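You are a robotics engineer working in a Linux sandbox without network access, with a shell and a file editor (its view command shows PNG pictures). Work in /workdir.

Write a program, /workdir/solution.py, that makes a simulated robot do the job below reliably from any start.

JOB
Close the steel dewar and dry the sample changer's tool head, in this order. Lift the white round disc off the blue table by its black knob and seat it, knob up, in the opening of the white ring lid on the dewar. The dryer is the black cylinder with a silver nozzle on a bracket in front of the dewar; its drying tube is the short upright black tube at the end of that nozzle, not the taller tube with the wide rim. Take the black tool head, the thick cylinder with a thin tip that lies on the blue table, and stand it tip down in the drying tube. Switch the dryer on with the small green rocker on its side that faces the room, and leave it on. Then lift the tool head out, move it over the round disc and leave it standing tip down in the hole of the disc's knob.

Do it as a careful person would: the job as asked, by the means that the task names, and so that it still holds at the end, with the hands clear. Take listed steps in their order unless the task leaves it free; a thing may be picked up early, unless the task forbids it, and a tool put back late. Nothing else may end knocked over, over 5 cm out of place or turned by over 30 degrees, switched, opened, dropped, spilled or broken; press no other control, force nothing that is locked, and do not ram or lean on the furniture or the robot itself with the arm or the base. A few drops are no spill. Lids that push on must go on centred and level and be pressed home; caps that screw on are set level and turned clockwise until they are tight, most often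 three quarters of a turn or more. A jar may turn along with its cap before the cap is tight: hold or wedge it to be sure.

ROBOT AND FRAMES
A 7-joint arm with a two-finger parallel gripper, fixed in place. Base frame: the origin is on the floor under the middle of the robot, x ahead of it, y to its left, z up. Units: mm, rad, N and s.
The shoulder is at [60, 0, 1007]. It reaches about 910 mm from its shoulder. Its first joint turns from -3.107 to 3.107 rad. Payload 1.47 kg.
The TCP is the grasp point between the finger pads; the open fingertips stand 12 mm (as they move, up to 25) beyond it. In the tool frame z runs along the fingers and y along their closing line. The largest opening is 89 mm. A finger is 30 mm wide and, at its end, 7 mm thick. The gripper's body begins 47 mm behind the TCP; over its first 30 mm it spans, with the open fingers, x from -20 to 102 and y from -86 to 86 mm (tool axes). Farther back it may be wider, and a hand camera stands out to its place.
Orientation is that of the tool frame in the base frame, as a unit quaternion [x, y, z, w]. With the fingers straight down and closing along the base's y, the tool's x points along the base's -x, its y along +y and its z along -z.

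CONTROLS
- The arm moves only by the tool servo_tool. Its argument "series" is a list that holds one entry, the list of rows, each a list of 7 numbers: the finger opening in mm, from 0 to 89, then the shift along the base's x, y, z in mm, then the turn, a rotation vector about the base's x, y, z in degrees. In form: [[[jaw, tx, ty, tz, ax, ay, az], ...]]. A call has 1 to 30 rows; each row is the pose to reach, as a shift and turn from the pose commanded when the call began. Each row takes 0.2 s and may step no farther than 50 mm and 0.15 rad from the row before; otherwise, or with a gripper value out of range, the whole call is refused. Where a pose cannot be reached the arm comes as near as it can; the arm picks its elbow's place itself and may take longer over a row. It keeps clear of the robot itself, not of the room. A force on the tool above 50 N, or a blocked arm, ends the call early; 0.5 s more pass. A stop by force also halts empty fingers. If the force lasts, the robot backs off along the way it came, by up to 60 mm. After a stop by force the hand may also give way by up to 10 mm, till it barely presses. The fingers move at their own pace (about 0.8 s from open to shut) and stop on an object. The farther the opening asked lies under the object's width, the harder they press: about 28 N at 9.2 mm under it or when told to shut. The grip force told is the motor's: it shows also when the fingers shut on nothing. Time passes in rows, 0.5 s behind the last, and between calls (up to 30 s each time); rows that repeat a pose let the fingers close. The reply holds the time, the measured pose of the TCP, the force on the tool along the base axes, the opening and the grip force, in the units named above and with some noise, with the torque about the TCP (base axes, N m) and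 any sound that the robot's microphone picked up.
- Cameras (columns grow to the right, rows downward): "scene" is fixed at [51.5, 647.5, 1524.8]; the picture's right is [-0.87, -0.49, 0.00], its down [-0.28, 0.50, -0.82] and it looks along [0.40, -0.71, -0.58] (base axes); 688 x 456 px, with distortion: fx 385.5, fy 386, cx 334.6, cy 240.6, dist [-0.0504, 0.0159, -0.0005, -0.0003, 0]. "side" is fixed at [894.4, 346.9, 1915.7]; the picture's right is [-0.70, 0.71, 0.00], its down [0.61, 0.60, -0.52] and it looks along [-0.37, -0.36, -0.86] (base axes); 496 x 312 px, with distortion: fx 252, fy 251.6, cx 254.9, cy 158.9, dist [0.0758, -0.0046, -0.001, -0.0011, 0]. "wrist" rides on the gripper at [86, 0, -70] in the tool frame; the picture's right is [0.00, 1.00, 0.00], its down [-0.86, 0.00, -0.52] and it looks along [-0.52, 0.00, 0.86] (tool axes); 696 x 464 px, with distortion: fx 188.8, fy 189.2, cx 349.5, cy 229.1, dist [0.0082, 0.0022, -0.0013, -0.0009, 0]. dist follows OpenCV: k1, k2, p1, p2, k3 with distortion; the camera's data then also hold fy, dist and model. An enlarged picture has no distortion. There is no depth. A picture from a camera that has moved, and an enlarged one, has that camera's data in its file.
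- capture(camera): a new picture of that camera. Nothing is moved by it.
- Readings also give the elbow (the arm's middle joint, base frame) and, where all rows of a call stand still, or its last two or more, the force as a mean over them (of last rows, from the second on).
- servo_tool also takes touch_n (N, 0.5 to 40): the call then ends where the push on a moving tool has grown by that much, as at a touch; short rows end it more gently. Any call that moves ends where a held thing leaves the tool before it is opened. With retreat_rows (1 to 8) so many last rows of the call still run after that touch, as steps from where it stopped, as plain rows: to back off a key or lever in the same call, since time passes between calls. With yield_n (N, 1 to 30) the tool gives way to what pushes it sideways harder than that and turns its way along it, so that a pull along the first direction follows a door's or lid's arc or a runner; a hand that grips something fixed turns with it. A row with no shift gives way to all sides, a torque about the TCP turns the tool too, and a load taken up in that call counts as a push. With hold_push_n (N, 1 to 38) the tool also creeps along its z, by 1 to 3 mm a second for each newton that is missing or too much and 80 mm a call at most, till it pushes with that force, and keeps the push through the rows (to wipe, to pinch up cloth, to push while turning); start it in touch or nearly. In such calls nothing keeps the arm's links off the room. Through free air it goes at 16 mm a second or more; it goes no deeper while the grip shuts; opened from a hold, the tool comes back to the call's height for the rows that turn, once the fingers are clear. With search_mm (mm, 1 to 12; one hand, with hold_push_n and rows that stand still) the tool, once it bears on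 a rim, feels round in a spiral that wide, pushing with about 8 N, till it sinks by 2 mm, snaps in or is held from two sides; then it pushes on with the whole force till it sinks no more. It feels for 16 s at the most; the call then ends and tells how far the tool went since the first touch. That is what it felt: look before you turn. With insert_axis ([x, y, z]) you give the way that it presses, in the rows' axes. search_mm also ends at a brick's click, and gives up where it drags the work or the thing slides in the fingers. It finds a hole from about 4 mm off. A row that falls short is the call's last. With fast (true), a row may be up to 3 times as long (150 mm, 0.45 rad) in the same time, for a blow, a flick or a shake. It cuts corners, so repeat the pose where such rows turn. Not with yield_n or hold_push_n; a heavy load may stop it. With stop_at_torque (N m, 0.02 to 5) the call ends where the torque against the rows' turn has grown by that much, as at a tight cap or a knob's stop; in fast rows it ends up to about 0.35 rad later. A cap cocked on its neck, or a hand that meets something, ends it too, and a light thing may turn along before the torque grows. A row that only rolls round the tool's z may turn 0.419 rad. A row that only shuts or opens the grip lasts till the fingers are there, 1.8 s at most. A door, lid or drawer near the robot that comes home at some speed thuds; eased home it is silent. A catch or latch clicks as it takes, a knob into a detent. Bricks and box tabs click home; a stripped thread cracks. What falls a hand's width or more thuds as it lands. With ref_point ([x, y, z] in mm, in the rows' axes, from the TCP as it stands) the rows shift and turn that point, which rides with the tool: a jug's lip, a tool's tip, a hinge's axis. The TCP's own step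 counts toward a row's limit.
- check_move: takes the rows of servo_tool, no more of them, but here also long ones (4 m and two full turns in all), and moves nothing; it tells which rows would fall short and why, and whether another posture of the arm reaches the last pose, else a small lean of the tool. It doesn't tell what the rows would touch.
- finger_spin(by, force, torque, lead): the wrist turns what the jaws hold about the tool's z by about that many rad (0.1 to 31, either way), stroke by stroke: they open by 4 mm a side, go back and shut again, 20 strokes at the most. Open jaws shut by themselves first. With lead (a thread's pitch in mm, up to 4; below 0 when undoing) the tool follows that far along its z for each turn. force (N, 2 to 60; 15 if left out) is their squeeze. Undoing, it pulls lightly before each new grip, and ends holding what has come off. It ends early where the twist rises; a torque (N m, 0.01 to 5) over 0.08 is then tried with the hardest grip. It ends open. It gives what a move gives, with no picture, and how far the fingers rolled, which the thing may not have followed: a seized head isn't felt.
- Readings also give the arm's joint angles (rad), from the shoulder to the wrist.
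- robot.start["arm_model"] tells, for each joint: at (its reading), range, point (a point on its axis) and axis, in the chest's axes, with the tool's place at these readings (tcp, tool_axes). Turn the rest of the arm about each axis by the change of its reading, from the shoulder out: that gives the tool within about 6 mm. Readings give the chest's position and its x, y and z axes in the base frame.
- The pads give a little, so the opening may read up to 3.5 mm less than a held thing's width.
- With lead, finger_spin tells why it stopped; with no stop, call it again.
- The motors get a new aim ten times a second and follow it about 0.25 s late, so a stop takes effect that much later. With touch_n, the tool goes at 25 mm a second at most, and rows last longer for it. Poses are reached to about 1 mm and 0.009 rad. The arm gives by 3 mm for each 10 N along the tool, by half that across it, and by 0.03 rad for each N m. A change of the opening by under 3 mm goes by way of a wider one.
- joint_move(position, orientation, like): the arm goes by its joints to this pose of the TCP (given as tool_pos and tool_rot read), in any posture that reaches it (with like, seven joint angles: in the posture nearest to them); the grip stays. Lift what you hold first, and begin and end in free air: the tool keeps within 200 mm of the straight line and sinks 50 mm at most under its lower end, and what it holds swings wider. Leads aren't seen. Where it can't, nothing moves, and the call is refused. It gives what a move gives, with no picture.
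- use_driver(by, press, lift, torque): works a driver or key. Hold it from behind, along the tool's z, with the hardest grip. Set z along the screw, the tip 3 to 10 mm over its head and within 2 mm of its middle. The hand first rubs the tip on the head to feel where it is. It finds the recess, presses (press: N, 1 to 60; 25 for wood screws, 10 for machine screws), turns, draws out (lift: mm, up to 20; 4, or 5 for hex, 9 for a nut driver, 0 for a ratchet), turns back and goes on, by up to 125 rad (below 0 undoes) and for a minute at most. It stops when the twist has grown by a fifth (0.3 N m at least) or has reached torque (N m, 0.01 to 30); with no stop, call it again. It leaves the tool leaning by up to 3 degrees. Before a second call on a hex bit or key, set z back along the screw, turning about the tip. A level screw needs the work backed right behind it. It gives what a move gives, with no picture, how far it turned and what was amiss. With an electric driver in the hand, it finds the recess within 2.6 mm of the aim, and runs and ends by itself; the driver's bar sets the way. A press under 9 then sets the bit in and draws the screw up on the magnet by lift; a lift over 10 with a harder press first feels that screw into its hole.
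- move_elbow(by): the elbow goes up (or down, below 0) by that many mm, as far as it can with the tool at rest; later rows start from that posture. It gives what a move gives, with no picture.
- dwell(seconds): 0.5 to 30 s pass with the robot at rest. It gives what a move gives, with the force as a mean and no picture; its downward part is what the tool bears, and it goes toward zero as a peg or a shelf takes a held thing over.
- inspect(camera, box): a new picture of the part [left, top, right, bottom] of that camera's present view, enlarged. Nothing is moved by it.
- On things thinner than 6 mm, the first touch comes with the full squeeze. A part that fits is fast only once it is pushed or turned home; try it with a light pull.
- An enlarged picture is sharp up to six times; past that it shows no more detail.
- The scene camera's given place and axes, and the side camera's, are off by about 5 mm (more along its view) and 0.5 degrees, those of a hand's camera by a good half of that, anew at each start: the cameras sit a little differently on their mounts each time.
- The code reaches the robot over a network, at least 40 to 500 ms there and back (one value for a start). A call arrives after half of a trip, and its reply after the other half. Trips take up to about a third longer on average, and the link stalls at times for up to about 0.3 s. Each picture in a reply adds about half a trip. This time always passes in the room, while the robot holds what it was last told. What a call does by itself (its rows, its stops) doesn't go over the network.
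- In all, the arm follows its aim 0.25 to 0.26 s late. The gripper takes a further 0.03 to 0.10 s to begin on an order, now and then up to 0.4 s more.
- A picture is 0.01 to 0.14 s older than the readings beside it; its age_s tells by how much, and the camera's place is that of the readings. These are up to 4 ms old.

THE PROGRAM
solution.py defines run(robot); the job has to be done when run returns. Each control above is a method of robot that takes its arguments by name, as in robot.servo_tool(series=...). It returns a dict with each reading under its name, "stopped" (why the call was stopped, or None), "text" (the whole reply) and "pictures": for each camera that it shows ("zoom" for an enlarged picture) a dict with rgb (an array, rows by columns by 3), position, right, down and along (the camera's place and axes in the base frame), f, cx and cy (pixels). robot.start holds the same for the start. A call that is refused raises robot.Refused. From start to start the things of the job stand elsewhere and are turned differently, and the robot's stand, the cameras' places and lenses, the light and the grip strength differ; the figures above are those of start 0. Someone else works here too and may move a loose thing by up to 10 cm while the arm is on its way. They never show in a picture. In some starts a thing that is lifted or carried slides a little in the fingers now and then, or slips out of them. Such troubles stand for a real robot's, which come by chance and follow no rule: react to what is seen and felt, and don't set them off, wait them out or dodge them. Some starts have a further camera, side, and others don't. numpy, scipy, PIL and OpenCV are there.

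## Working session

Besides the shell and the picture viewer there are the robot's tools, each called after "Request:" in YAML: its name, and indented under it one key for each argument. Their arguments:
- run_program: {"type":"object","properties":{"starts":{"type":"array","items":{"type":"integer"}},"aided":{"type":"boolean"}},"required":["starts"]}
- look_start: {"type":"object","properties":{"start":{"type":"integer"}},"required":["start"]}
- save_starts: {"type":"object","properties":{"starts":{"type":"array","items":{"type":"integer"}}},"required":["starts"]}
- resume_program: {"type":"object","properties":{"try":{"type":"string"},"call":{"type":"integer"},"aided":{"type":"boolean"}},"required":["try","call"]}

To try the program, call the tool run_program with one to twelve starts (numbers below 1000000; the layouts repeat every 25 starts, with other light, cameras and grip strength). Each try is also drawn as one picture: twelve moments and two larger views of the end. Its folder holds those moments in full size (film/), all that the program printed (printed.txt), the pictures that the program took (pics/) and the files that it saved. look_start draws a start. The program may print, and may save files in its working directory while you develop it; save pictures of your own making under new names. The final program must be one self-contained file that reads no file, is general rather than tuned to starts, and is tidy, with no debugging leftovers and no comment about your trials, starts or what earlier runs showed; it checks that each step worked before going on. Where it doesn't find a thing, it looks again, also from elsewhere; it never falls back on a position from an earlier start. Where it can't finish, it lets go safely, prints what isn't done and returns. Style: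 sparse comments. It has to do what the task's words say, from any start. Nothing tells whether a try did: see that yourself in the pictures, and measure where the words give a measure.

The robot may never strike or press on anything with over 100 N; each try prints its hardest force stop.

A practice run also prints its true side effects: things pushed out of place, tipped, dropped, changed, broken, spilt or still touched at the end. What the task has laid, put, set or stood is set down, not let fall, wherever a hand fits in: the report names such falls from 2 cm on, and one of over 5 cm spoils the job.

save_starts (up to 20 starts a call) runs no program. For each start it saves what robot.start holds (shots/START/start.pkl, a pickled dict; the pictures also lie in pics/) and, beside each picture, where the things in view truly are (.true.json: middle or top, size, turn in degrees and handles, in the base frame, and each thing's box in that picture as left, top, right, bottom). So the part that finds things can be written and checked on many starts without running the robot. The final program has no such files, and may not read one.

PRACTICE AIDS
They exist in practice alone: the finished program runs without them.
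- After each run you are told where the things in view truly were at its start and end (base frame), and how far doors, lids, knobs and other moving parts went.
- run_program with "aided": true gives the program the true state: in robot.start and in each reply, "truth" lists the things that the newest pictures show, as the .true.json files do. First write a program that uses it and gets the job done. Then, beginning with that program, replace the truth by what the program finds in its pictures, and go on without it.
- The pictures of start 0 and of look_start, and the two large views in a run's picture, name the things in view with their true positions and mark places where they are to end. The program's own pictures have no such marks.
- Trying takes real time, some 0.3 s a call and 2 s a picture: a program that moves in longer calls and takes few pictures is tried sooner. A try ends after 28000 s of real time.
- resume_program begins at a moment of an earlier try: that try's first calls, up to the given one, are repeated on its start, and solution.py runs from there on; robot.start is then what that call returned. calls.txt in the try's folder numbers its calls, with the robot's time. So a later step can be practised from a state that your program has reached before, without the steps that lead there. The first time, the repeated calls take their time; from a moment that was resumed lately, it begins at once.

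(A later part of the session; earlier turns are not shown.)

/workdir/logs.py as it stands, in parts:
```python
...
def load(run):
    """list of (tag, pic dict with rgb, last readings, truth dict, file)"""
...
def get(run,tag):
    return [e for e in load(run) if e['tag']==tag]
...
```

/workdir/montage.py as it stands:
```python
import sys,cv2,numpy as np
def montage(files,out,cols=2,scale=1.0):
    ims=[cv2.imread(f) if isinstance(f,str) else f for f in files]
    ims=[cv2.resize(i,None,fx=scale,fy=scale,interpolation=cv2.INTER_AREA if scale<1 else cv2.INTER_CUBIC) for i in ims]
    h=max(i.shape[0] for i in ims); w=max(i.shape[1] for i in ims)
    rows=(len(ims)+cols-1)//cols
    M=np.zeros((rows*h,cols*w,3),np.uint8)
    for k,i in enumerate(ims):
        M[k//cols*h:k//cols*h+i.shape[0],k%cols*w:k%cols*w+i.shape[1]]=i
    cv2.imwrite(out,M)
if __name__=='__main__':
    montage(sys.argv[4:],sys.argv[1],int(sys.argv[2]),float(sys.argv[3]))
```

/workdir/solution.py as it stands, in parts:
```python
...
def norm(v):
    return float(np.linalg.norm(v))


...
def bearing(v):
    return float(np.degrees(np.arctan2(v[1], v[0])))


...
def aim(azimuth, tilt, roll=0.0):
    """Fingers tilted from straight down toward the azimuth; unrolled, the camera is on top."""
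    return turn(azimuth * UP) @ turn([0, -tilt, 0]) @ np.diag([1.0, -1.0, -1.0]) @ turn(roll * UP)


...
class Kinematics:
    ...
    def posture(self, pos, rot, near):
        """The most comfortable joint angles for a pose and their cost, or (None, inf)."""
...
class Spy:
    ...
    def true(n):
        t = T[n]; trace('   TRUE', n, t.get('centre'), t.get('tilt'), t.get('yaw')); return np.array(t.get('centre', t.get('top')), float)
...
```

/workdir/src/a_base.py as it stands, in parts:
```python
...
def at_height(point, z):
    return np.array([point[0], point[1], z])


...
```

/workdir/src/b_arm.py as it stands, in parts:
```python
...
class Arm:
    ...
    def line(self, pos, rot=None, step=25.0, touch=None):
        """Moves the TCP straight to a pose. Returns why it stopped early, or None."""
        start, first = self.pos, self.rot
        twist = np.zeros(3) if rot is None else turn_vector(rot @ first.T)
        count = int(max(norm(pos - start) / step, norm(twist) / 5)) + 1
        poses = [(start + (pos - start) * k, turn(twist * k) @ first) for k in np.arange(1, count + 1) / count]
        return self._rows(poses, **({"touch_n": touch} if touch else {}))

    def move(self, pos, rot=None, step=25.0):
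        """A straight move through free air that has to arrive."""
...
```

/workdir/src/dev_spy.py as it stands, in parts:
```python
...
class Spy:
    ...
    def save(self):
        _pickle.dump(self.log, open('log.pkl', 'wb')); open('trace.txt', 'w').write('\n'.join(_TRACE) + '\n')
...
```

Request:
run_program:
  starts: [1,3,4,5,6,7,9,10]
  aided: true

```text
start 1: the program ran to its end; ended at 61 s after 43 calls; force stops 0; side effects: disc was dropped, not set down; picture: runs/014_start1/film.png
truly, at the start (base frame, mm): round disc middle [692.0, 152.0, 815.0], turned -105.0 degrees; ring lid seat top [679.0, -168.0, 1008.0], turned -90.0 degrees; tool head middle [652.0, 472.0, 825.0], turned -90.0 degrees; drying tube top [435.0, -553.0, 882.0], turned -90.0 degrees; disc port top [692.0, 152.0, 786.0], turned -105.0 degrees; ring lid middle [679.0, -168.0, 1005.0], turned -90.0 degrees
truly, at the end (base frame, mm): round disc middle [686.0, 201.0, 815.0], turned -105.0 degrees; ring lid seat top [679.0, -168.0, 1008.0], turned -90.0 degrees; tool head middle [652.0, 472.0, 825.0], turned -90.0 degrees; drying tube top [435.0, -553.0, 882.0], turned -90.0 degrees; disc port top [686.0, 201.0, 786.0], turned -105.0 degrees; right shutter lamp middle [849.0, 174.0, 885.0], turned -90.0 degrees; x-ray lamp middle [864.0, 250.0, 885.0], turned -90.0 degrees; spot lamp lead middle [849.0, 59.0, 883.0]; left shutter lamp middle [902.0, 327.0, 885.0], turned -90.0 degrees; small spot lamp middle [898.0, 35.0, 943.0], turned -90.0 degrees; cream cable tag middle [668.0, -4.0, 834.0], turned to -0.0 degrees (shut -70.0, open 70.0); yellow cable tag middle [681.0, 2.0, 825.0], turned to 0.0 degrees (shut -70.0, open 70.0); left mirror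 knob middle [990.0, 313.0, 1039.0], turned to 0.0 degrees (shut -150.0, open 150.0); right mirror knob middle [995.0, 97.0, 1033.0], turned to 40.0 degrees (shut -150.0, open 150.0); lamp lead middle [911.0, 163.0, 809.0]; lamp lead middle [916.0, 215.0, 809.0]
truly, parts that move: cream cable tag turns from -70 (shut) to 70 (open) degrees: -0 at the start, -0 to -0 on the way, -0 at the end; yellow cable tag turns from -70 (shut) to 70 (open) degrees: 0 at the start, 0 to 0 on the way, 0 at the end; dryer switch turns from 12 (shut) to -12 (open) degrees: 12 at the start, 12 to 12 on the way, 12 at the end; red stop button slides from 0 (shut) to 5 (open) mm: 0 at the start, 0 to 0 on the way, 0 at the end; goniometer turntable turns from -16 (shut) to 16 (open) degrees: 0 at the start, 0 to 0 on the way, 0 at the end; left mirror knob turns from -150 (shut) to 150 (open) degrees: 0 at the start, 0 to 0 on the way, 0 at the end; right mirror knob turns from -150 (shut) to 150 (open) degrees: 40 at the start, 40 to 40 on the way, 40 at the end
MOVED disc [-7. 53.  7.]
LOST a pose is out of reach [ 686.1  202.  1056.2] 
TROUBLE a pose is out of reach

start 3: the program ran to its end; ended at 173 s after 106 calls; force stops 0; side effects: none; picture: runs/014_start3/film.png
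truly, at the start (base frame, mm): round disc middle [284.0, 557.0, 815.0], turned -121.0 degrees; ring lid seat top [493.0, 326.0, 1008.0], turned -45.0 degrees; tool head middle [21.0, 760.0, 825.0], turned -45.0 degrees; drying tube top [593.0, -119.0, 882.0], turned -45.0 degrees; dryer switch middle [456.0, -36.0, 863.0], turned to 12.0 degrees (shut 12.0, open -12.0); disc port top [284.0, 557.0, 786.0], turned -121.0 degrees; ring lid middle [493.0, 326.0, 1005.0], turned -45.0 degrees
truly, at the end (base frame, mm): round disc middle [492.0, 326.0, 1023.0], turned 136.0 degrees; ring lid seat top [492.0, 326.0, 1008.0], turned -45.0 degrees; tool head middle [492.0, 325.0, 1086.0], turned 28.0 degrees; drying tube top [593.0, -119.0, 882.0], turned -45.0 degrees; dryer switch middle [456.0, -36.0, 863.0], turned to -12.0 degrees (shut 12.0, open -12.0); disc port top [492.0, 326.0, 994.0], turned 136.0 degrees; ring lid middle [492.0, 326.0, 1005.0], turned -45.0 degrees
truly, parts that move: dryer switch turns from 12 (shut) to -12 (open) degrees: 12 at the start, -12 to 12 on the way, -12 at the end; yellow cable tag turns from -70 (shut) to 70 (open) degrees: 0 at the start, 0 to 0 on the way, 0 at the end; red stop button slides from 0 (shut) to 5 (open) mm: 0 at the start, 0 to 0 on the way, 0 at the end; goniometer turntable turns from -16 (shut) to 16 (open) degrees: 0 at the start, 0 to 0 on the way, 0 at the end; left mirror knob turns from -150 (shut) to 150 (open) degrees: 0 at the start, 0 to 0 on the way, 0 at the end; right mirror knob turns from -150 (shut) to 150 (open) degrees: 40 at the start, 40 to 40 on the way, 40 at the end; cream cable tag turns from -70 (shut) to 70 (open) degrees: -0 at the start, -0 to -0 on the way, -0 at the end
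disc placed [-1.  0. 20.]
SLID tube 7 1.0 [47. -1. 72.]
SWITCH -12.0
SLID knob 6 1.0 [49. -2. 73.]

start 4: the program ran to its end; ended at 49 s after 36 calls; force stops 0; side effects: disc was dropped, not set down; picture: runs/014_start4/film.png
truly, at the start (base frame, mm): round disc middle [242.0, 647.0, 815.0], turned -149.0 degrees; ring lid seat top [528.0, 362.0, 1008.0], turned -45.0 degrees; tool head middle [56.0, 795.0, 825.0], turned -45.0 degrees; drying tube top [628.0, -84.0, 882.0], turned -45.0 degrees; disc port top [242.0, 647.0, 786.0], turned -149.0 degrees; ring lid middle [528.0, 362.0, 1005.0], turned -45.0 degrees
truly, at the end (base frame, mm): round disc middle [241.0, 646.0, 815.0], turned -149.0 degrees; ring lid seat top [528.0, 362.0, 1008.0], turned -45.0 degrees; tool head middle [56.0, 795.0, 825.0], turned -45.0 degrees; drying tube top [628.0, -84.0, 882.0], turned -45.0 degrees; disc port top [241.0, 646.0, 786.0], turned -149.0 degrees; right shutter lamp middle [406.0, 723.0, 885.0], turned -45.0 degrees; x-ray lamp middle [363.0, 787.0, 885.0], turned -45.0 degrees; left shutter lamp middle [336.0, 869.0, 885.0], turned -45.0 degrees; spot lamp lead middle [487.0, 642.0, 883.0]; small spot lamp middle [540.0, 660.0, 943.0], turned -45.0 degrees; cream cable tag middle [404.0, 470.0, 834.0], turned to -0.0 degrees (shut -70.0, open 70.0); yellow cable tag middle [409.0, 484.0, 825.0], turned to 0.0 degrees (shut -70.0, open 70.0); left mirror knob middle [408.0, 921.0, 1039.0], turned to 0.0 degrees (shut -150.0, open 150.0); lamp lead middle [425.0, 800.0, 809.0]; lamp lead middle [458.0, 759.0, 809.0]; right mirror knob middle [564.0, 772.0, 1033.0], turned to 40.0 degrees (shut -150.0, open 150.0)
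truly, parts that move: dryer switch turns from 12 (shut) to -12 (open) degrees: 12 at the start, 12 to 12 on the way, 12 at the end; red stop button slides from 0 (shut) to 5 (open) mm: 0 at the start, 0 to 0 on the way, 0 at the end; goniometer turntable turns from -16 (shut) to 16 (open) degrees: 0 at the start, 0 to 0 on the way, 0 at the end; left mirror knob turns from -150 (shut) to 150 (open) degrees: 0 at the start, 0 to 0 on the way, 0 at the end; right mirror knob turns from -150 (shut) to 150 (open) degrees: 40 at the start, 40 to 40 on the way, 40 at the end; cream cable tag turns from -70 (shut) to 70 (open) degrees: -0 at the start, -0 to -0 on the way, -0 at the end; yellow cable tag turns from -70 (shut) to 70 (open) degrees: 0 at the start, 0 to 0 on the way, 0 at the end
LOST a pose is out of reach [ 242.1  645.  1034.9] 
TROUBLE a pose is out of reach

start 5: the program ran to its end; ended at 55 s after 36 calls; force stops 0; side effects: disc was dropped, not set down; picture: runs/014_start5/film.png
truly, at the start (base frame, mm): round disc middle [332.0, 603.0, 815.0], turned 52.0 degrees; ring lid seat top [528.0, 362.0, 1008.0], turned -45.0 degrees; tool head middle [56.0, 795.0, 825.0], turned -45.0 degrees; drying tube top [628.0, -84.0, 882.0], turned -45.0 degrees; disc port top [332.0, 603.0, 786.0], turned 52.0 degrees
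truly, at the end (base frame, mm): round disc middle [304.0, 629.0, 815.0], turned 53.0 degrees; ring lid seat top [528.0, 362.0, 1008.0], turned -45.0 degrees; tool head middle [56.0, 795.0, 825.0], turned -45.0 degrees; drying tube top [628.0, -84.0, 882.0], turned -45.0 degrees; disc port top [304.0, 629.0, 786.0], turned 53.0 degrees; right shutter lamp middle [406.0, 723.0, 885.0], turned -45.0 degrees; x-ray lamp middle [363.0, 787.0, 885.0], turned -45.0 degrees; spot lamp lead middle [487.0, 642.0, 883.0]; small spot lamp middle [540.0, 660.0, 943.0], turned -45.0 degrees; left shutter lamp middle [336.0, 869.0, 885.0], turned -45.0 degrees; cream cable tag middle [404.0, 470.0, 834.0], turned to -0.0 degrees (shut -70.0, open 70.0); yellow cable tag middle [409.0, 484.0, 825.0], turned to 0.0 degrees (shut -70.0, open 70.0); lamp lead middle [458.0, 759.0, 809.0]; right mirror knob middle [564.0, 772.0, 1033.0], turned to 40.0 degrees (shut -150.0, open 150.0); lamp lead middle [425.0, 800.0, 809.0]; left mirror knob middle [408.0, 921.0, 1039.0], turned to 0.0 degrees (shut -150.0, open 150.0)
truly, parts that move: dryer switch turns from 12 (shut) to -12 (open) degrees: 12 at the start, 12 to 12 on the way, 12 at the end; red stop button slides from 0 (shut) to 5 (open) mm: 0 at the start, 0 to 0 on the way, 0 at the end; goniometer turntable turns from -16 (shut) to 16 (open) degrees: 0 at the start, 0 to 0 on the way, 0 at the end; left mirror knob turns from -150 (shut) to 150 (open) degrees: 0 at the start, 0 to 0 on the way, 0 at the end; right mirror knob turns from -150 (shut) to 150 (open) degrees: 40 at the start, 40 to 40 on the way, 40 at the end; yellow cable tag turns from -70 (shut) to 70 (open) degrees: 0 at the start, 0 to 0 on the way, 0 at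 the end; cream cable tag turns from -70 (shut) to 70 (open) degrees: -0 at the start, -0 to -0 on the way, -0 at the end
LOST a pose is out of reach [ 305.2  629.7 1021.6] 
TROUBLE a pose is out of reach

start 6: the program ran to its end; ended at 47 s after 36 calls; force stops 0; side effects: disc was dropped, not set down; picture: runs/014_start6/film.png
truly, at the start (base frame, mm): round disc middle [284.0, 627.0, 815.0], turned -123.0 degrees; ring lid seat top [563.0, 326.0, 1008.0], turned -45.0 degrees; tool head middle [91.0, 760.0, 825.0], turned -45.0 degrees; drying tube top [664.0, -119.0, 882.0], turned -45.0 degrees; disc port top [284.0, 627.0, 786.0], turned -123.0 degrees; ring lid middle [563.0, 326.0, 1005.0], turned -45.0 degrees
truly, at the end (base frame, mm): round disc middle [283.0, 625.0, 815.0], turned -124.0 degrees; ring lid seat top [563.0, 326.0, 1008.0], turned -45.0 degrees; tool head middle [91.0, 760.0, 825.0], turned -45.0 degrees; drying tube top [664.0, -119.0, 882.0], turned -45.0 degrees; disc port top [283.0, 625.0, 786.0], turned -124.0 degrees; right shutter lamp middle [442.0, 688.0, 885.0], turned -45.0 degrees; x-ray lamp middle [398.0, 752.0, 885.0], turned -45.0 degrees; left shutter lamp middle [371.0, 834.0, 885.0], turned -45.0 degrees; spot lamp lead middle [523.0, 607.0, 883.0]; small spot lamp middle [575.0, 624.0, 943.0], turned -45.0 degrees; left mirror knob middle [443.0, 886.0, 1039.0], turned to 0.0 degrees (shut -150.0, open 150.0); cream cable tag middle [439.0, 435.0, 834.0], turned to -0.0 degrees (shut -70.0, open 70.0); yellow cable tag middle [445.0, 448.0, 825.0], turned to 0.0 degrees (shut -70.0, open 70.0); lamp lead middle [460.0, 765.0, 809.0]; right mirror knob middle [600.0, 737.0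, 1033.0], turned to 40.0 degrees (shut -150.0, open 150.0); lamp lead middle [493.0, 724.0, 809.0]
truly, parts that move: dryer switch turns from 12 (shut) to -12 (open) degrees: 12 at the start, 12 to 12 on the way, 12 at the end; red stop button slides from 0 (shut) to 5 (open) mm: 0 at the start, 0 to 0 on the way, 0 at the end; goniometer turntable turns from -16 (shut) to 16 (open) degrees: 0 at the start, 0 to 0 on the way, 0 at the end; left mirror knob turns from -150 (shut) to 150 (open) degrees: 0 at the start, 0 to 0 on the way, 0 at the end; right mirror knob turns from -150 (shut) to 150 (open) degrees: 40 at the start, 40 to 40 on the way, 40 at the end; cream cable tag turns from -70 (shut) to 70 (open) degrees: -0 at the start, -0 to -0 on the way, -0 at the end; yellow cable tag turns from -70 (shut) to 70 (open) degrees: 0 at the start, 0 to 0 on the way, 0 at the end
LOST a pose is out of reach [ 283.4  623.  1051.8] 
TROUBLE a pose is out of reach

start 7: the program ran to its end; ended at 143 s after 106 calls; force stops 0; side effects: none; picture: runs/014_start7/film.png
truly, at the start (base frame, mm): round disc middle [615.0, 272.0, 815.0], turned 84.0 degrees; ring lid seat top [629.0, -168.0, 1008.0], turned -90.0 degrees; tool head middle [602.0, 472.0, 825.0], turned -90.0 degrees; drying tube top [385.0, -554.0, 882.0], turned -90.0 degrees; dryer switch middle [347.0, -398.0, 863.0], turned to 12.0 degrees (shut 12.0, open -12.0); disc port top [615.0, 272.0, 786.0], turned 84.0 degrees
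truly, at the end (base frame, mm): round disc middle [629.0, -168.0, 1023.0], turned -24.0 degrees; ring lid seat top [629.0, -168.0, 1008.0], turned -90.0 degrees; tool head middle [541.0, -109.0, 1038.0], turned 67.0 degrees; drying tube top [385.0, -554.0, 882.0], turned -90.0 degrees; dryer switch middle [347.0, -398.0, 863.0], turned to -12.0 degrees (shut 12.0, open -12.0); disc port top [629.0, -168.0, 994.0], turned -24.0 degrees; ring lid middle [629.0, -168.0, 1005.0], turned -90.0 degrees
truly, parts that move: dryer switch turns from 12 (shut) to -12 (open) degrees: 12 at the start, -12 to 12 on the way, -12 at the end; cream cable tag turns from -70 (shut) to 70 (open) degrees: -0 at the start, -0 to -0 on the way, -0 at the end; yellow cable tag turns from -70 (shut) to 70 (open) degrees: 0 at the start, 0 to 0 on the way, 0 at the end; red stop button slides from 0 (shut) to 5 (open) mm: 0 at the start, 0 to 0 on the way, 0 at the end; goniometer turntable turns from -16 (shut) to 16 (open) degrees: 0 at the start, 0 to 0 on the way, 0 at the end; right mirror knob turns from -150 (shut) to 150 (open) degrees: 40 at the start, 40 to 40 on the way, 40 at the end; left mirror knob turns from -150 (shut) to 150 (open) degrees: 0 at the start, 0 to 0 on the way, 0 at the end
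disc placed [ 0.  0. 16.]
SLID tube 5 1.0 [51. -1. 68.]
SWITCH -12.0
SLID knob 5 1.0 [54. -0. 71.]

start 9: the program ran to its end; ended at 157 s after 113 calls; force stops 0; side effects: none; picture: runs/014_start9/film.png
truly, at the start (base frame, mm): round disc middle [271.0, 550.0, 815.0], turned 157.0 degrees; ring lid seat top [528.0, 291.0, 1008.0], turned -45.0 degrees; tool head middle [56.0, 724.0, 825.0], turned -45.0 degrees; drying tube top [628.0, -154.0, 882.0], turned -45.0 degrees; disc port top [271.0, 550.0, 786.0], turned 157.0 degrees
truly, at the end (base frame, mm): round disc middle [529.0, 291.0, 1023.0], turned 54.0 degrees; ring lid seat top [528.0, 291.0, 1008.0], turned -45.0 degrees; tool head middle [527.0, 292.0, 1086.0], turned 23.0 degrees; drying tube top [628.0, -154.0, 882.0], turned -45.0 degrees; dryer switch middle [491.0, -71.0, 863.0], turned to -12.0 degrees (shut 12.0, open -12.0); disc port top [529.0, 291.0, 994.0], turned 54.0 degrees; ring lid middle [528.0, 291.0, 1005.0], turned -45.0 degrees
truly, parts that move: yellow cable tag turns from -70 (shut) to 70 (open) degrees: 0 at the start, 0 to 0 on the way, 0 at the end; dryer switch turns from 12 (shut) to -12 (open) degrees: 12 at the start, -12 to 12 on the way, -12 at the end; red stop button slides from 0 (shut) to 5 (open) mm: 0 at the start, 0 to 0 on the way, 0 at the end; goniometer turntable turns from -16 (shut) to 16 (open) degrees: 0 at the start, 0 to 0 on the way, 0 at the end; right mirror knob turns from -150 (shut) to 150 (open) degrees: 40 at the start, 40 to 40 on the way, 40 at the end
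MOVED disc [-44.  58.   7.]
disc placed [ 0.  0. 16.]
SLID tube 5 1.0 [51. -2. 70.]
SWITCH -12.0
SLID knob 5 1.0 [62. -1. 89.]

start 10: the program ran to its end; ended at 64 s after 42 calls; force stops 0; side effects: disc was dragged, not carried; picture: runs/014_start10/film.png
truly, at the start (base frame, mm): round disc middle [679.0, 184.0, 815.0], turned 111.0 degrees; ring lid seat top [679.0, -168.0, 1008.0], turned -90.0 degrees; tool head middle [652.0, 472.0, 825.0], turned -90.0 degrees; drying tube top [435.0, -553.0, 882.0], turned -90.0 degrees; dryer switch middle [397.0, -397.0, 863.0], turned to 12.0 degrees (shut 12.0, open -12.0); disc port top [679.0, 184.0, 786.0], turned 111.0 degrees
truly, at the end (base frame, mm): round disc middle [680.0, 271.0, 815.0], turned 111.0 degrees; ring lid seat top [679.0, -168.0, 1008.0], turned -90.0 degrees; tool head middle [652.0, 472.0, 825.0], turned -90.0 degrees; drying tube top [435.0, -553.0, 882.0], turned -90.0 degrees; dryer switch middle [397.0, -397.0, 863.0], turned to 12.0 degrees (shut 12.0, open -12.0); disc port top [680.0, 271.0, 786.0], turned 111.0 degrees; x-ray lamp middle [864.0, 250.0, 885.0], turned -90.0 degrees; right shutter lamp middle [849.0, 174.0, 885.0], turned -90.0 degrees; left shutter lamp middle [902.0, 327.0, 885.0], turned -90.0 degrees; left mirror knob middle [990.0, 313.0, 1039.0], turned to 0.0 degrees (shut -150.0, open 150.0); lamp lead middle [916.0, 215.0, 809.0]; small spot lamp middle [898.0, 35.0, 943.0], turned -90.0 degrees; yellow cable tag middle [681.0, 2.0, 825.0], turned to 0.0 degrees (shut -70.0, open 70.0); cream cable tag middle [668.0, -4.0, 834.0], turned to -0.0 degrees (shut -70.0, open 70.0); lamp lead middle [911.0, 163.0, 809.0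]; lamp lead middle [938.0, 269.0, 809.0]
truly, parts that move: dryer switch turns from 12 (shut) to -12 (open) degrees: 12 at the start, 12 to 12 on the way, 12 at the end; red stop button slides from 0 (shut) to 5 (open) mm: 0 at the start, 0 to 0 on the way, 0 at the end; goniometer turntable turns from -16 (shut) to 16 (open) degrees: 0 at the start, 0 to 0 on the way, 0 at the end; left mirror knob turns from -150 (shut) to 150 (open) degrees: 0 at the start, 0 to 0 on the way, 0 at the end; right mirror knob turns from -150 (shut) to 150 (open) degrees: 40 at the start, 40 to 40 on the way, 40 at the end; cream cable tag turns from -70 (shut) to 70 (open) degrees: -0 at the start, -0 to -0 on the way, -0 at the end; yellow cable tag turns from -70 (shut) to 70 (open) degrees: 0 at the start, 0 to 0 on the way, 0 at the end
MOVED disc [ 4. 88.  7.]
LOST a move was stopped: stopped in row 1: the held thing left the tool; the commanded pose is now the measured one [681.4 267.8 861.5] 
TROUBLE a pose is out of reach
```

```bash
cd /workdir && for s in 3 7 9; do echo == $s; grep -E "inspect (tool|tube|regr|knob)|weight|stopped|heard" runs/014_start$s/trace.txt | sed -e 's/q=\[[^]]*\]//' -e 's/stopped in row/row/' -e 's/the force on the tool changed.*//' | cut -c1-170; done; echo; sed -n '28,75p' runs/014_start10/trace.txt | sed -e 's/q=\[[^]]*\]//' | cut -c1-170
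```

```text
== 3
#15 inspect tube0 | round disc [284.0, 557.0, 815.0] t0 y-121.0 | tool head [21.0, 760.0, 825.0] t83 y-45.0
#23 servo t=40 p=[285.2, 556.4, 824.3] F=[-0.4, -0.4, 1.7] o=80.1  row 13: 
weight 2.66
#36 servo t=60 p=[490.7, 325.4, 1039.5] F=[0.1, -0.3, -3.0] o=70.2  row 12: 
#45 inspect toolzoom | round disc [492.0, 326.0, 1023.0] t0 y136.0 | tool head [21.0, 760.0, 825.0] t83 y-45.0
#47 inspect toolpre | round disc [492.0, 326.0, 1023.0] t0 y136.0 | tool head [21.0, 760.0, 825.0] t83 y-45.0
#49 inspect toolat | round disc [492.0, 326.0, 1023.0] t0 y136.0 | tool head [21.0, 760.0, 825.0] t83 y-45.0
weight 4.08
#53 inspect toolheld | round disc [492.0, 326.0, 1023.0] t0 y136.0 | tool head [19.0, 762.0, 854.0] t83 y-45.0
#60 inspect tubeabove | round disc [492.0, 326.0, 1023.0] t0 y136.0 | tool head [601.0, -124.0, 1076.0] t7 y-21.0
#62 inspect tubeabove2 | round disc [492.0, 326.0, 1023.0] t0 y136.0 | tool head [592.0, -120.0, 1087.0] t1 y-22.0
#64 inspect tubenear | round disc [492.0, 326.0, 1023.0] t0 y136.0 | tool head [593.0, -122.0, 1030.0] t1 y-22.0
#65 servo t=108 p=[595.6, -116.3, 1064.6] F=[0.5, -0.3, -2.1] o=55.9  row 21: 
#66 inspect tubein | round disc [492.0, 326.0, 1023.0] t0 y136.0 | tool head [595.0, -117.0, 975.0] t0 y-21.0
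#70 inspect tubestands | round disc [492.0, 326.0, 1023.0] t0 y136.0 | tool head [595.0, -117.0, 975.0] t0 y-21.0
#79 servo t=129 p=[431.0, -53.5, 872.3] F=[-2.2, -0.9, 0.1] o=0.1  row 13: 
#86 inspect tubestands2 | round disc [492.0, 326.0, 1023.0] t0 y136.0 | tool head [595.0, -117.0, 975.0] t0 y-21.0
#88 inspect regrip | round disc [492.0, 326.0, 1023.0] t0 y136.0 | tool head [595.0, -117.0, 975.0] t0 y-21.0
#91 inspect toolheld2 | round disc [492.0, 326.0, 1023.0] t0 y136.0 | tool head [598.0, -111.0, 1044.0] t2 y-21.0
#95 inspect knobabove | round disc [492.0, 326.0, 1023.0] t0 y136.0 | tool head [501.0, 329.0, 1162.0] t6 y28.0
#97 inspect knobabove2 | round disc [492.0, 326.0, 1023.0] t0 y136.0 | tool head [491.0, 327.0, 1172.0] t1 y28.0
#99 inspect knobnear | round disc [492.0, 326.0, 1023.0] t0 y136.0 | tool head [492.0, 325.0, 1141.0] t1 y28.0
#100 servo t=166 p=[491.8, 327.6, 1174.3] F=[-0.5, 0.6, -1.4] o=56.3  row 21: 
#101 inspect knobin | round disc [492.0, 326.0, 1023.0] t0 y136.0 | tool head [492.0, 326.0, 1087.0] t1 y28.0
#105 inspect knobstands | round disc [492.0, 326.0, 1023.0] t0 y136.0 | tool head [492.0, 325.0, 1086.0] t0 y28.0
== 7
#16 inspect tube0 | round disc [615.0, 272.0, 815.0] t0 y84.0 | tool head [602.0, 472.0, 825.0] t83 y-90.0
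#24 servo t=34 p=[614.3, 271.5, 824.4] F=[0.2, -0.1, 0.5] o=79.9  row 13: 
weight 2.74
#37 servo t=51 p=[633.3, -169.2, 1035.8] F=[0.5, -1.0, -2.6] o=70.4  row 14: 
#46 inspect toolzoom | round disc [630.0, -168.0, 1023.0] t0 y-24.0 | tool head [602.0, 472.0, 825.0] t83 y-90.0
#48 inspect toolpre | round disc [630.0, -168.0, 1023.0] t0 y-24.0 | tool head [602.0, 472.0, 825.0] t83 y-90.0
#50 inspect toolat | round disc [630.0, -168.0, 1023.0] t0 y-24.0 | tool head [602.0, 472.0, 825.0] t83 y-90.0
weight 4.13
#54 inspect toolheld | round disc [630.0, -168.0, 1023.0] t0 y-24.0 | tool head [601.0, 473.0, 854.0] t83 y-91.0
#60 inspect tubeabove | round disc [630.0, -168.0, 1023.0] t0 y-24.0 | tool head [386.0, -558.0, 1077.0] t5 y-68.0
#62 inspect tubeabove2 | round disc [630.0, -168.0, 1023.0] t0 y-24.0 | tool head [384.0, -551.0, 1086.0] t1 y-68.0
#64 inspect tubenear | round disc [630.0, -168.0, 1023.0] t0 y-24.0 | tool head [384.0, -554.0, 1031.0] t1 y-68.0
#65 servo t=91 p=[386.5, -556.3, 1060.4] F=[0.5, 0.5, -1.7] o=56.2  row 21: 
#66 inspect tubein | round disc [630.0, -168.0, 1023.0] t0 y-24.0 | tool head [385.0, -554.0, 975.0] t1 y-68.0
#70 inspect tubestands | round disc [630.0, -168.0, 1023.0] t0 y-24.0 | tool head [385.0, -554.0, 975.0] t0 y-68.0
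#79 servo t=108 p=[316.5, -394.0, 871.0] F=[-0.9, 0.2, 0.3] o=0.0  row 12: 
#86 inspect tubestands2 | round disc [630.0, -168.0, 1023.0] t0 y-24.0 | tool head [385.0, -554.0, 975.0] t0 y-68.0
#88 inspect regrip | round disc [630.0, -168.0, 1023.0] t0 y-24.0 | tool head [385.0, -554.0, 975.0] t0 y-68.0
#91 inspect toolheld2 | round disc [630.0, -168.0, 1023.0] t0 y-24.0 | tool head [384.0, -552.0, 1044.0] t0 y-68.0
#95 inspect knobabove | round disc [630.0, -168.0, 1023.0] t0 y-24.0 | tool head [635.0, -169.0, 1161.0] t5 y-25.0
#97 inspect knobabove2 | round disc [630.0, -168.0, 1023.0] t0 y-24.0 | tool head [628.0, -165.0, 1171.0] t0 y-25.0
#99 inspect knobnear | round disc [630.0, -168.0, 1023.0] t0 y-24.0 | tool head [629.0, -168.0, 1141.0] t0 y-25.0
#100 servo t=138 p=[632.6, -169.5, 1220.5] F=[-0.4, -0.6, -2.3] o=56.0  row 6: 
#101 inspect knobin | round disc [630.0, -168.0, 1023.0] t0 y-24.0 | tool head [629.0, -168.0, 1131.0] t0 y-25.0
#105 inspect knobstands | round disc [629.0, -168.0, 1023.0] t0 y-24.0 | tool head [541.0, -109.0, 1038.0] t92 y67.0
== 9
#15 inspect tube0 | round disc [271.0, 550.0, 815.0] t0 y157.0 | tool head [56.0, 724.0, 825.0] t83 y-45.0
#23 servo t=32 p=[273.0, 550.9, 824.1] F=[0.5, -0.7, 0.2] o=79.9  row 13: 
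#30 servo t=42 p=[227.4, 606.6, 824.3] F=[0.5, 0.1, 0.3] o=79.9  row 13: 
weight 2.82
#43 servo t=60 p=[526.8, 290.3, 1036.5] F=[-0.1, -0.9, -0.9] o=70.3  row 14: 
#52 inspect toolzoom | round disc [529.0, 291.0, 1023.0] t0 y54.0 | tool head [56.0, 724.0, 825.0] t83 y-45.0
#54 inspect toolpre | round disc [529.0, 291.0, 1023.0] t0 y54.0 | tool head [56.0, 724.0, 825.0] t83 y-45.0
#56 inspect toolat | round disc [529.0, 291.0, 1023.0] t0 y54.0 | tool head [56.0, 724.0, 825.0] t83 y-45.0
weight 3.93
#60 inspect toolheld | round disc [529.0, 291.0, 1023.0] t0 y54.0 | tool head [55.0, 725.0, 855.0] t83 y-46.0
#67 inspect tubeabove | round disc [529.0, 291.0, 1023.0] t0 y54.0 | tool head [633.0, -158.0, 1076.0] t5 y-24.0
#69 inspect tubeabove2 | round disc [529.0, 291.0, 1023.0] t0 y54.0 | tool head [627.0, -155.0, 1086.0] t0 y-24.0
#71 inspect tubenear | round disc [529.0, 291.0, 1023.0] t0 y54.0 | tool head [629.0, -154.0, 1029.0] t0 y-24.0
#72 servo t=103 p=[630.3, -154.3, 1061.7] F=[0.7, 0.7, -1.4] o=55.8  row 21: 
#73 inspect tubein | round disc [529.0, 291.0, 1023.0] t0 y54.0 | tool head [628.0, -154.0, 975.0] t0 y-24.0
#77 inspect tubestands | round disc [529.0, 291.0, 1023.0] t0 y54.0 | tool head [628.0, -154.0, 975.0] t0 y-24.0
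#86 servo t=120 p=[465.9, -88.6, 871.9] F=[-1.3, -1.2, 0.5] o=0.0  row 12: 
#93 inspect tubestands2 | round disc [529.0, 291.0, 1023.0] t0 y54.0 | tool head [628.0, -154.0, 975.0] t0 y-24.0
#95 inspect regrip | round disc [529.0, 291.0, 1023.0] t0 y54.0 | tool head [628.0, -154.0, 975.0] t0 y-24.0
#98 inspect toolheld2 | round disc [529.0, 291.0, 1023.0] t0 y54.0 | tool head [629.0, -154.0, 1038.0] t0 y-24.0
#102 inspect knobabove | round disc [529.0, 291.0, 1023.0] t0 y54.0 | tool head [537.0, 293.0, 1141.0] t5 y23.0
#104 inspect knobabove2 | round disc [529.0, 291.0, 1023.0] t0 y54.0 | tool head [529.0, 292.0, 1151.0] t0 y23.0
#106 inspect knobnear | round disc [529.0, 291.0, 1023.0] t0 y54.0 | tool head [529.0, 290.0, 1141.0] t0 y23.0
#107 servo t=151 p=[527.1, 292.1, 1195.1] F=[-0.1, 1.0, -1.8] o=55.9  row 21: 
#108 inspect knobin | round disc [529.0, 291.0, 1023.0] t0 y54.0 | tool head [528.0, 292.0, 1087.0] t0 y23.0
#112 inspect knobstands | round disc [529.0, 291.0, 1023.0] t0 y54.0 | tool head [527.0, 292.0, 1086.0] t0 y23.0

   TRUE round disc [683.0, 272.0, 815.0] 0 110.0
   TRUE round disc [683.0, 272.0, 815.0] 0 110.0
#25 servo t=40 p=[678.0, 182.7, 922.7] F=[0.6, -0.5, 0.8] o=79.8   
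   TRUE round disc [683.0, 272.0, 815.0] 0 110.0
#26 joint t=43 p=[597.9, 247.2, 1078.9] F=[-0.7, 0.2, -0.5] o=79.8   
#27 servo t=45 p=[682.4, 271.9, 934.8] F=[-0.3, -0.1, -0.2] o=79.8   
#28 inspect dischover | round disc [683.0, 272.0, 815.0] t0 y110.0 | tool head [652.0, 472.0, 825.0] t83 y-90.0
   TRUE round disc [683.0, 272.0, 815.0] 0 110.0
#29 servo t=47 p=[685.8, 271.7, 859.7] F=[-0.3, 0.7, 0.6] o=79.8   
#30 servo t=50 p=[682.1, 268.8, 824.4] F=[-0.1, 0.2, 1.6] o=79.8  stopped in row 14: the force on the tool changed by as much as was asked; the commanded po 
#31 inspect discdown | round disc [683.0, 272.0, 815.0] t0 y110.0 | tool head [652.0, 472.0, 825.0] t83 y-90.0
   TRUE round disc [683.0, 272.0, 815.0] 0 110.0
#32 servo t=51 p=[682.1, 268.3, 826.6] F=[-0.7, 0.5, -0.6] o=79.8   
#33 servo t=53 p=[682.2, 268.7, 828.6] F=[0.0, -0.2, 2.9] o=70.1   
#34 servo t=55 p=[682.4, 269.6, 841.2] F=[0.7, -0.1, 1.2] o=56.9   
#35 dwell t=57 p=[682.9, 269.8, 848.5] F=[-2.1, -0.9, 10.9] o=47.9   
weight -9.57
#36 inspect discheld | round disc [683.0, 273.0, 815.0] t0 y111.0 | tool head [652.0, 472.0, 825.0] t83 y-90.0
   TRUE round disc [683.0, 273.0, 815.0] 0 111.0
#37 servo t=58 p=[681.4, 267.8, 861.5] F=[-0.2, 0.0, 0.2] o=0.0  stopped in row 1: the held thing left the tool; the commanded pose is now the measured one 
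#38 dwell t=60 p=[681.5, 267.9, 861.6] F=[-0.8, -0.3, -1.1] o=0.0   
#39 capture lost | round disc [680.0, 271.0, 815.0] t0 y111.0 | tool head [652.0, 472.0, 825.0] t83 y-90.0
#40 capture lost | round disc [680.0, 271.0, 815.0] t0 y111.0 | tool head [652.0, 472.0, 825.0] t83 y-90.0
   TRUE round disc [680.0, 271.0, 815.0] 0 111.0
#41 servo t=62 p=[681.5, 267.9, 861.6] F=[1.2, 1.0, 0.4] o=88.4   
#42 servo t=64 p=[679.6, 268.9, 1029.6] F=[0.0, -0.3, 0.0] o=88.4   ['out of reach, approached as far as the arm can: row 8 (row 8: the arm is stretched; short by 26.0 mm
```

```bash
cd /workdir && cat > t4.py <<'E'
import pickle, numpy as np
from solution import *
s=pickle.load(open('shots/0/start.pkl','rb')); K=Kinematics(s)
print(np.round(K.points), np.round(K.low,2), np.round(K.high,2))
sh=K.shoulder
print('reach (max r with j4>=0.9 / any) by tilt and z')
for tilt in (0,3,10,20,30,40):
    row=[]
    for z in (830,950,1035,1085,1160,1250):
        best=[0,0]
        for r in range(500,900,10):
            q,c=K.posture(np.array([sh[0]+r,0,z]),aim(0,tilt),np.zeros(7))
            if q is None: break
            best[1]=r
            if q[3]>=0.9: best[0]=r
        row.append('%d:%d/%d'%(z,*best))
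    print(tilt,row)
import json,glob
rs=[]
for n in range(25):
    T={}
    for f in glob.glob('shots/%d/pics/*.true.json'%n):
        j=json.load(open(f))
        for t in (j if isinstance(j,list) else j.get('things',j.get('truth',[]))): T[t['name']]=t
    def r(n):
        t=T.get(n); 
        if not t: return None
        p=np.array(t.get('centre',t.get('top')))[:2]-sh[:2]; return int(np.linalg.norm(p)),int(bearing(p))
    print(n,r('ring lid seat'),r('round disc'),r('tool head'),r('drying tube'))
E
python3 t4.py
```

```text
[[  60.   -0. 1007.]
 [  60.   -0. 1007.]
 [  26.   48. 1294.]
 [  52.    4. 1305.]
 [ 196. -248. 1502.]
 [ 196. -248. 1502.]
 [ 235. -313. 1405.]] [-3.05 -2.02 -3.05 -0.05 -3.05 -1.66 -3.05] [3.05 2.06 3.05 3.16 3.05 3.11 3.05]
reach (max r with j4>=0.9 / any) by tilt and z
0 ['830:700/720', '950:670/690', '1035:640/660', '1085:610/640', '1160:560/580', '1250:0/500']
3 ['830:710/730', '950:680/710', '1035:650/680', '1085:620/650', '1160:570/600', '1250:0/520']
10 ['830:740/760', '950:720/740', '1035:690/710', '1085:660/690', '1160:610/640', '1250:530/560']
20 ['830:780/800', '950:760/780', '1035:730/760', '1085:710/740', '1160:670/690', '1250:590/620']
30 ['830:810/830', '950:800/820', '1035:780/800', '1085:760/780', '1160:720/750', '1250:650/680']
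40 ['830:840/860', '950:840/860', '1035:820/840', '1085:800/820', '1160:770/790', '1250:710/740']
0 (656, -19) (652, 18) (727, 35) (711, -58)
1 (641, -15) (650, 13) (757, 38) (668, -55)
2 (551, 31) (563, 66) (724, 90) (588, -15)
3 (542, 36) (600, 68) (761, 92) (546, -12)
4 (591, 37) (672, 74) (795, 90) (574, -8)
5 (591, 37) (661, 65) (795, 90) (574, -8)
6 (599, 32) (665, 70) (760, 87) (615, -11)
7 (593, -16) (618, 26) (718, 41) (642, -59)
8 (526, -37) (421, 6) (507, 39) (725, -76)
9 (551, 31) (589, 68) (724, 90) (588, -15)
10 (641, -15) (645, 16) (757, 38) (668, -55)
11 (593, -16) (633, 21) (718, 41) (642, -59)
12 (656, -19) (635, 13) (727, 35) (711, -58)
13 (609, -20) (571, 17) (687, 37) (685, -61)
14 (551, 31) (588, 71) (724, 90) (588, -15)
15 (502, 30) (539, 72) (690, 93) (566, -19)
16 (591, 37) (680, 72) (795, 90) (574, -8)
17 (593, -16) (600, 14) (718, 41) (642, -59)
18 (591, 37) (657, 75) (795, 90) (574, -8)
19 (456, -35) (408, 16) (505, 47) (665, -79)
20 (612, 28) (625, 57) (728, 84) (657, -13)
21 (609, -20) (603, 15) (687, 37) (685, -61)
22 (551, 31) (614, 71) (724, 90) (588, -15)
23 (641, -15) (673, 21) (757, 38) (669, -55)
24 (593, -16) (601, 23) (718, 41) (642, -59)
```

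```bash
cd /workdir && python3 - <<'E'
import logs, numpy as np
from montage import montage
from solution import *
fs=[logs.get('runs/014_start10','discdown')[-1]['file'],logs.get('runs/014_start10','discheld')[0]['file']]+[logs.get('runs/014_start7',t)[0]['file'] for t in ('knobnear','knobin')]+[logs.get('runs/014_start3','discin')[0]['file'],logs.get('runs/014_start3','knobnear')[0]['file']]
montage(fs,'v/a.png',3,.8)
import pickle
for r in ('014_start10','014_start7','014_start3','014_start9'):
    L=pickle.load(open('runs/%s/log.pkl'%r,'rb'))
    for l in L:
        o=l['out']
        if 'tool_pos' in o and o['tool_pos'][2]<845 and o['opening']>45 and l['tag'].startswith('disc'):
            R=Rotation.from_quat(o['tool_rot']).as_matrix()
            print(r,o['tool_pos'],o['opening'],'tilt x,y',np.round(np.degrees(R[2,:2]),2),o['ft_force'],o['ft_torque'],o['gripper_force'])
E
```

```text
014_start10 [679.7, 182.5, 823.3] 79.8 tilt x,y [ 3.32 -0.08] [0.3, -0.5, 2.6] [0.0, -0.14, -0.03] 0.4
014_start10 [682.1, 268.8, 824.4] 79.8 tilt x,y [ 3.   -0.08] [-0.1, 0.2, 1.6] [-0.03, -0.04, -0.02] 0.1
014_start10 [682.1, 268.3, 826.6] 79.8 tilt x,y [3.16 0.4 ] [-0.7, 0.5, -0.6] [0.01, -0.04, -0.02] 0.0
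014_start10 [682.2, 268.7, 828.6] 70.1 tilt x,y [3.24 1.29] [0.0, -0.2, 2.9] [0.02, -0.34, -0.07] 19.5
014_start10 [682.4, 269.6, 841.2] 56.9 tilt x,y [2.76 0.49] [0.7, -0.1, 1.2] [-0.02, -0.02, 0.0] 0.8
014_start7 [614.3, 271.5, 824.4] 79.9 tilt x,y [3.   0.08] [0.2, -0.1, 0.5] [0.01, 0.04, -0.01] 0.7
014_start7 [613.8, 271.2, 826.6] 79.9 tilt x,y [3.   0.25] [0.9, 0.2, -0.8] [0.02, 0.0, 0.01] 0.0
014_start7 [614.1, 271.2, 827.4] 70.4 tilt x,y [3.   0.23] [-0.6, -0.8, 2.0] [-0.03, -0.38, -0.03] 27.7
014_start7 [614.5, 271.5, 841.8] 70.4 tilt x,y [3.   0.23] [-0.1, 0.6, -2.2] [-0.01, -0.01, 0.03] 28.1
014_start7 [614.5, 271.5, 841.9] 70.4 tilt x,y [3.   0.23] [-1.3, -0.3, -2.5] [0.0, 0.0, -0.04] 27.7
014_start3 [285.2, 556.4, 824.3] 80.1 tilt x,y [2.87 0.05] [-0.4, -0.4, 1.7] [0.0, 0.0, -0.01] 0.3
014_start3 [284.5, 555.3, 825.9] 80.1 tilt x,y [ 3.34 -0.01] [0.7, -0.3, 0.7] [0.03, 0.01, 0.0] 0.1
014_start3 [284.9, 555.8, 827.5] 71.1 tilt x,y [ 3.34 -0.01] [0.4, -0.5, 4.2] [-0.45, 0.27, 0.11] 27.7
014_start3 [284.2, 556.0, 842.0] 71.1 tilt x,y [ 3.34 -0.01] [0.4, -0.1, -3.2] [-0.02, 0.01, 0.0] 27.0
014_start3 [284.4, 555.3, 841.6] 71.1 tilt x,y [ 3.34 -0.01] [0.5, -0.2, -1.9] [0.01, -0.01, -0.02] 27.2
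014_start9 [273.0, 550.9, 824.1] 79.9 tilt x,y [2.91 0.16] [0.5, -0.7, 0.2] [-0.01, -0.04, 0.0] 0.1
014_start9 [227.4, 606.6, 824.3] 79.9 tilt x,y [ 3.08 -0.04] [0.5, 0.1, 0.3] [-0.02, 0.02, -0.02] 0.4
014_start9 [227.4, 606.6, 826.3] 79.9 tilt x,y [3.13 0.07] [-1.0, 0.5, 0.6] [-0.01, 0.04, 0.0] 0.0
014_start9 [227.4, 607.1, 827.3] 70.3 tilt x,y [ 2.83 -0.05] [0.6, 0.5, 1.3] [-0.01, 0.04, -0.01] 28.1
014_start9 [226.8, 606.3, 841.3] 70.3 tilt x,y [ 2.83 -0.05] [0.2, 0.7, -2.0] [-0.02, 0.01, -0.01] 27.9
014_start9 [227.0, 606.4, 841.5] 70.3 tilt x,y [ 2.83 -0.05] [-0.9, -0.4, -2.5] [0.02, 0.01, -0.01] 27.4
```

View /workdir/v/a.png

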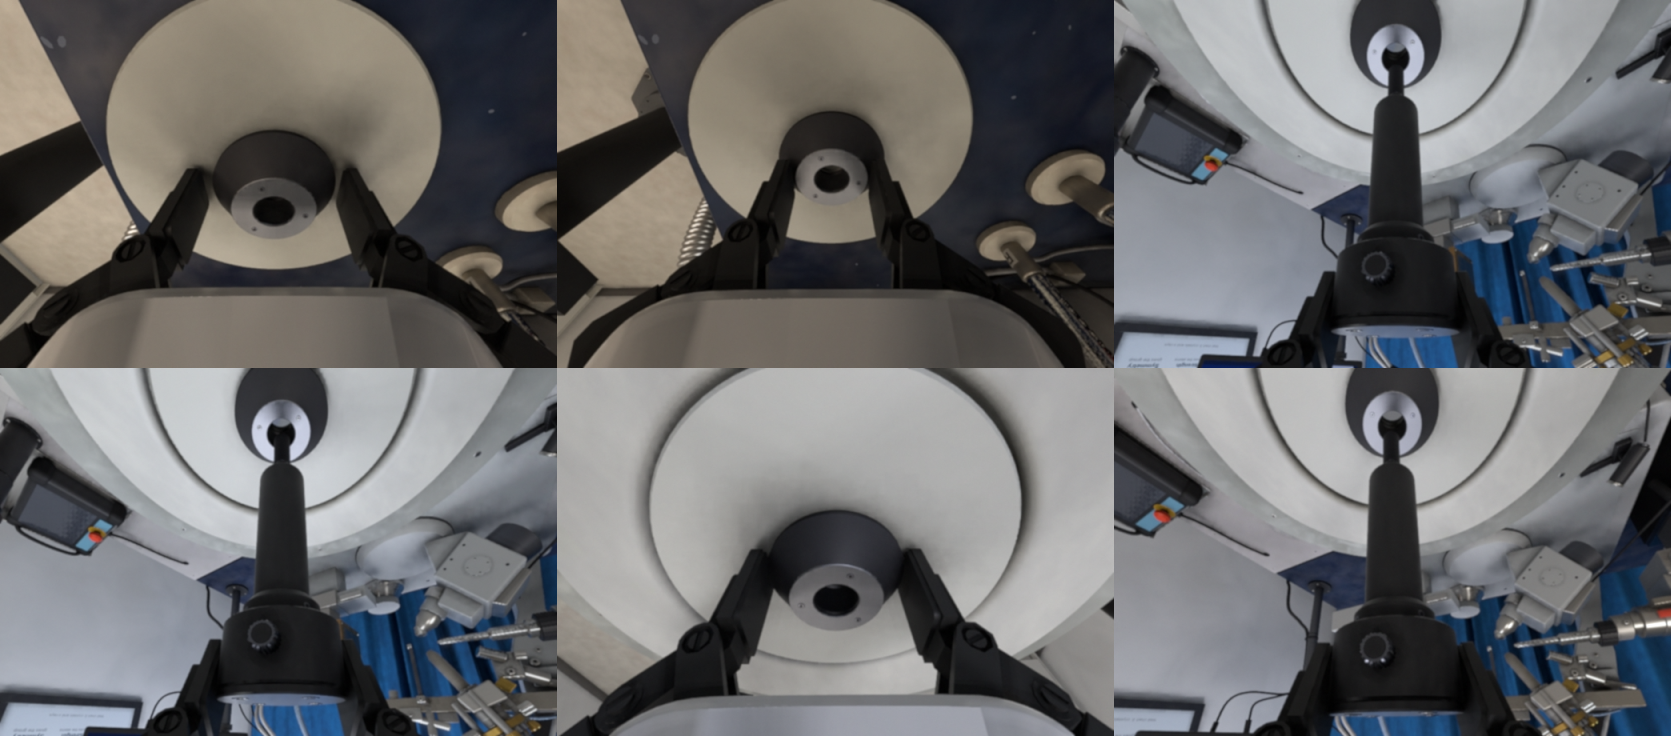

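```bash
cd /workdir && sed -n '95,101p' runs/014_start7/calls.txt; grep -E "^#(9[6-9]|100)" runs/014_start7/trace.txt | cut -c1-200; cat armconst.py | cut -c1-200; cat > src/exp_main.py <<'E'
def run(robot):
    robot = Spy(robot)
    try: exp(robot)
    except Trouble as e: print('TROUBLE', e)
    finally: robot.save()
def exp(robot):
    arm = Arm(robot); arm.jaw = 0; T = robot.truth
    p0, R = arm.pos, arm.rot
    for dx, dy in [(0,0),(0,0),(2,0),(4,0),(6,0),(-2,0),(-4,0),(-6,0),(0,2),(0,4),(0,-2),(0,-4),(0,0)]:
        arm.move(p0 + [dx, dy, 0], R)
        s = arm.line(p0 + [dx, dy, -35], R, step=3, touch=4)
        robot.inspect(camera='wrist', box=[250, 50, 450, 250])
        print(dx, dy, np.round(arm.pos - p0, 1), arm.state['ft_force'], (s or '')[:18], T['tool head']['centre'], T['tool head']['tilt'], T['round disc']['centre'])
        arm.move(at_height(arm.pos, p0[2]), R, step=10)
E
cat > mk_exp.sh <<'E'
cat src/a_base.py src/b_arm.py armconst.py src/dev_spy.py src/exp_main.py > solution.py
E
sh mk_exp.sh
```

```text
95 133.2 s inspect
96 134.4 s servo_tool
97 134.5 s inspect
98 135.6 s servo_tool
99 135.6 s inspect
100 137.5 s servo_tool
101 137.6 s inspect
#96 servo t=134 p=[630.8, -166.5, 1260.2] F=[-0.2, -0.4, -4.7] o=56.0 q=[-0.44, 0.07, 0.27, 1.35, -0.3, 1.18, -2.65]  
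#97 inspect knobabove2 | round disc [630.0, -168.0, 1023.0] t0 y-24.0 | tool head [628.0, -165.0, 1171.0] t0 y-25.0
#98 servo t=136 p=[632.4, -169.7, 1230.3] F=[0.1, -0.5, -3.7] o=56.0 q=[-0.45, 0.04, 0.26, 1.48, -0.3, 1.08, -2.64]  
#99 inspect knobnear | round disc [630.0, -168.0, 1023.0] t0 y-24.0 | tool head [629.0, -168.0, 1141.0] t0 y-25.0
#100 servo t=138 p=[632.6, -169.5, 1220.5] F=[-0.4, -0.6, -2.3] o=56.0 q=[-0.45, 0.03, 0.25, 1.52, -0.3, 1.05, -2.63] stopped in row 6: the force on the tool changed by as much as was asked; the comma
ARMSTART={'arm_model': {'at': [-0.94091, -0.20682, 0.0, 1.42942, 0.0, 1.91899, 2.20086], 'range': [[-3.05433, 3.05433], [-2.02458, 2.05949], [-3.05433, 3.05433], [-0.05236, 3.15905], [-3.05433, 3.0543
```

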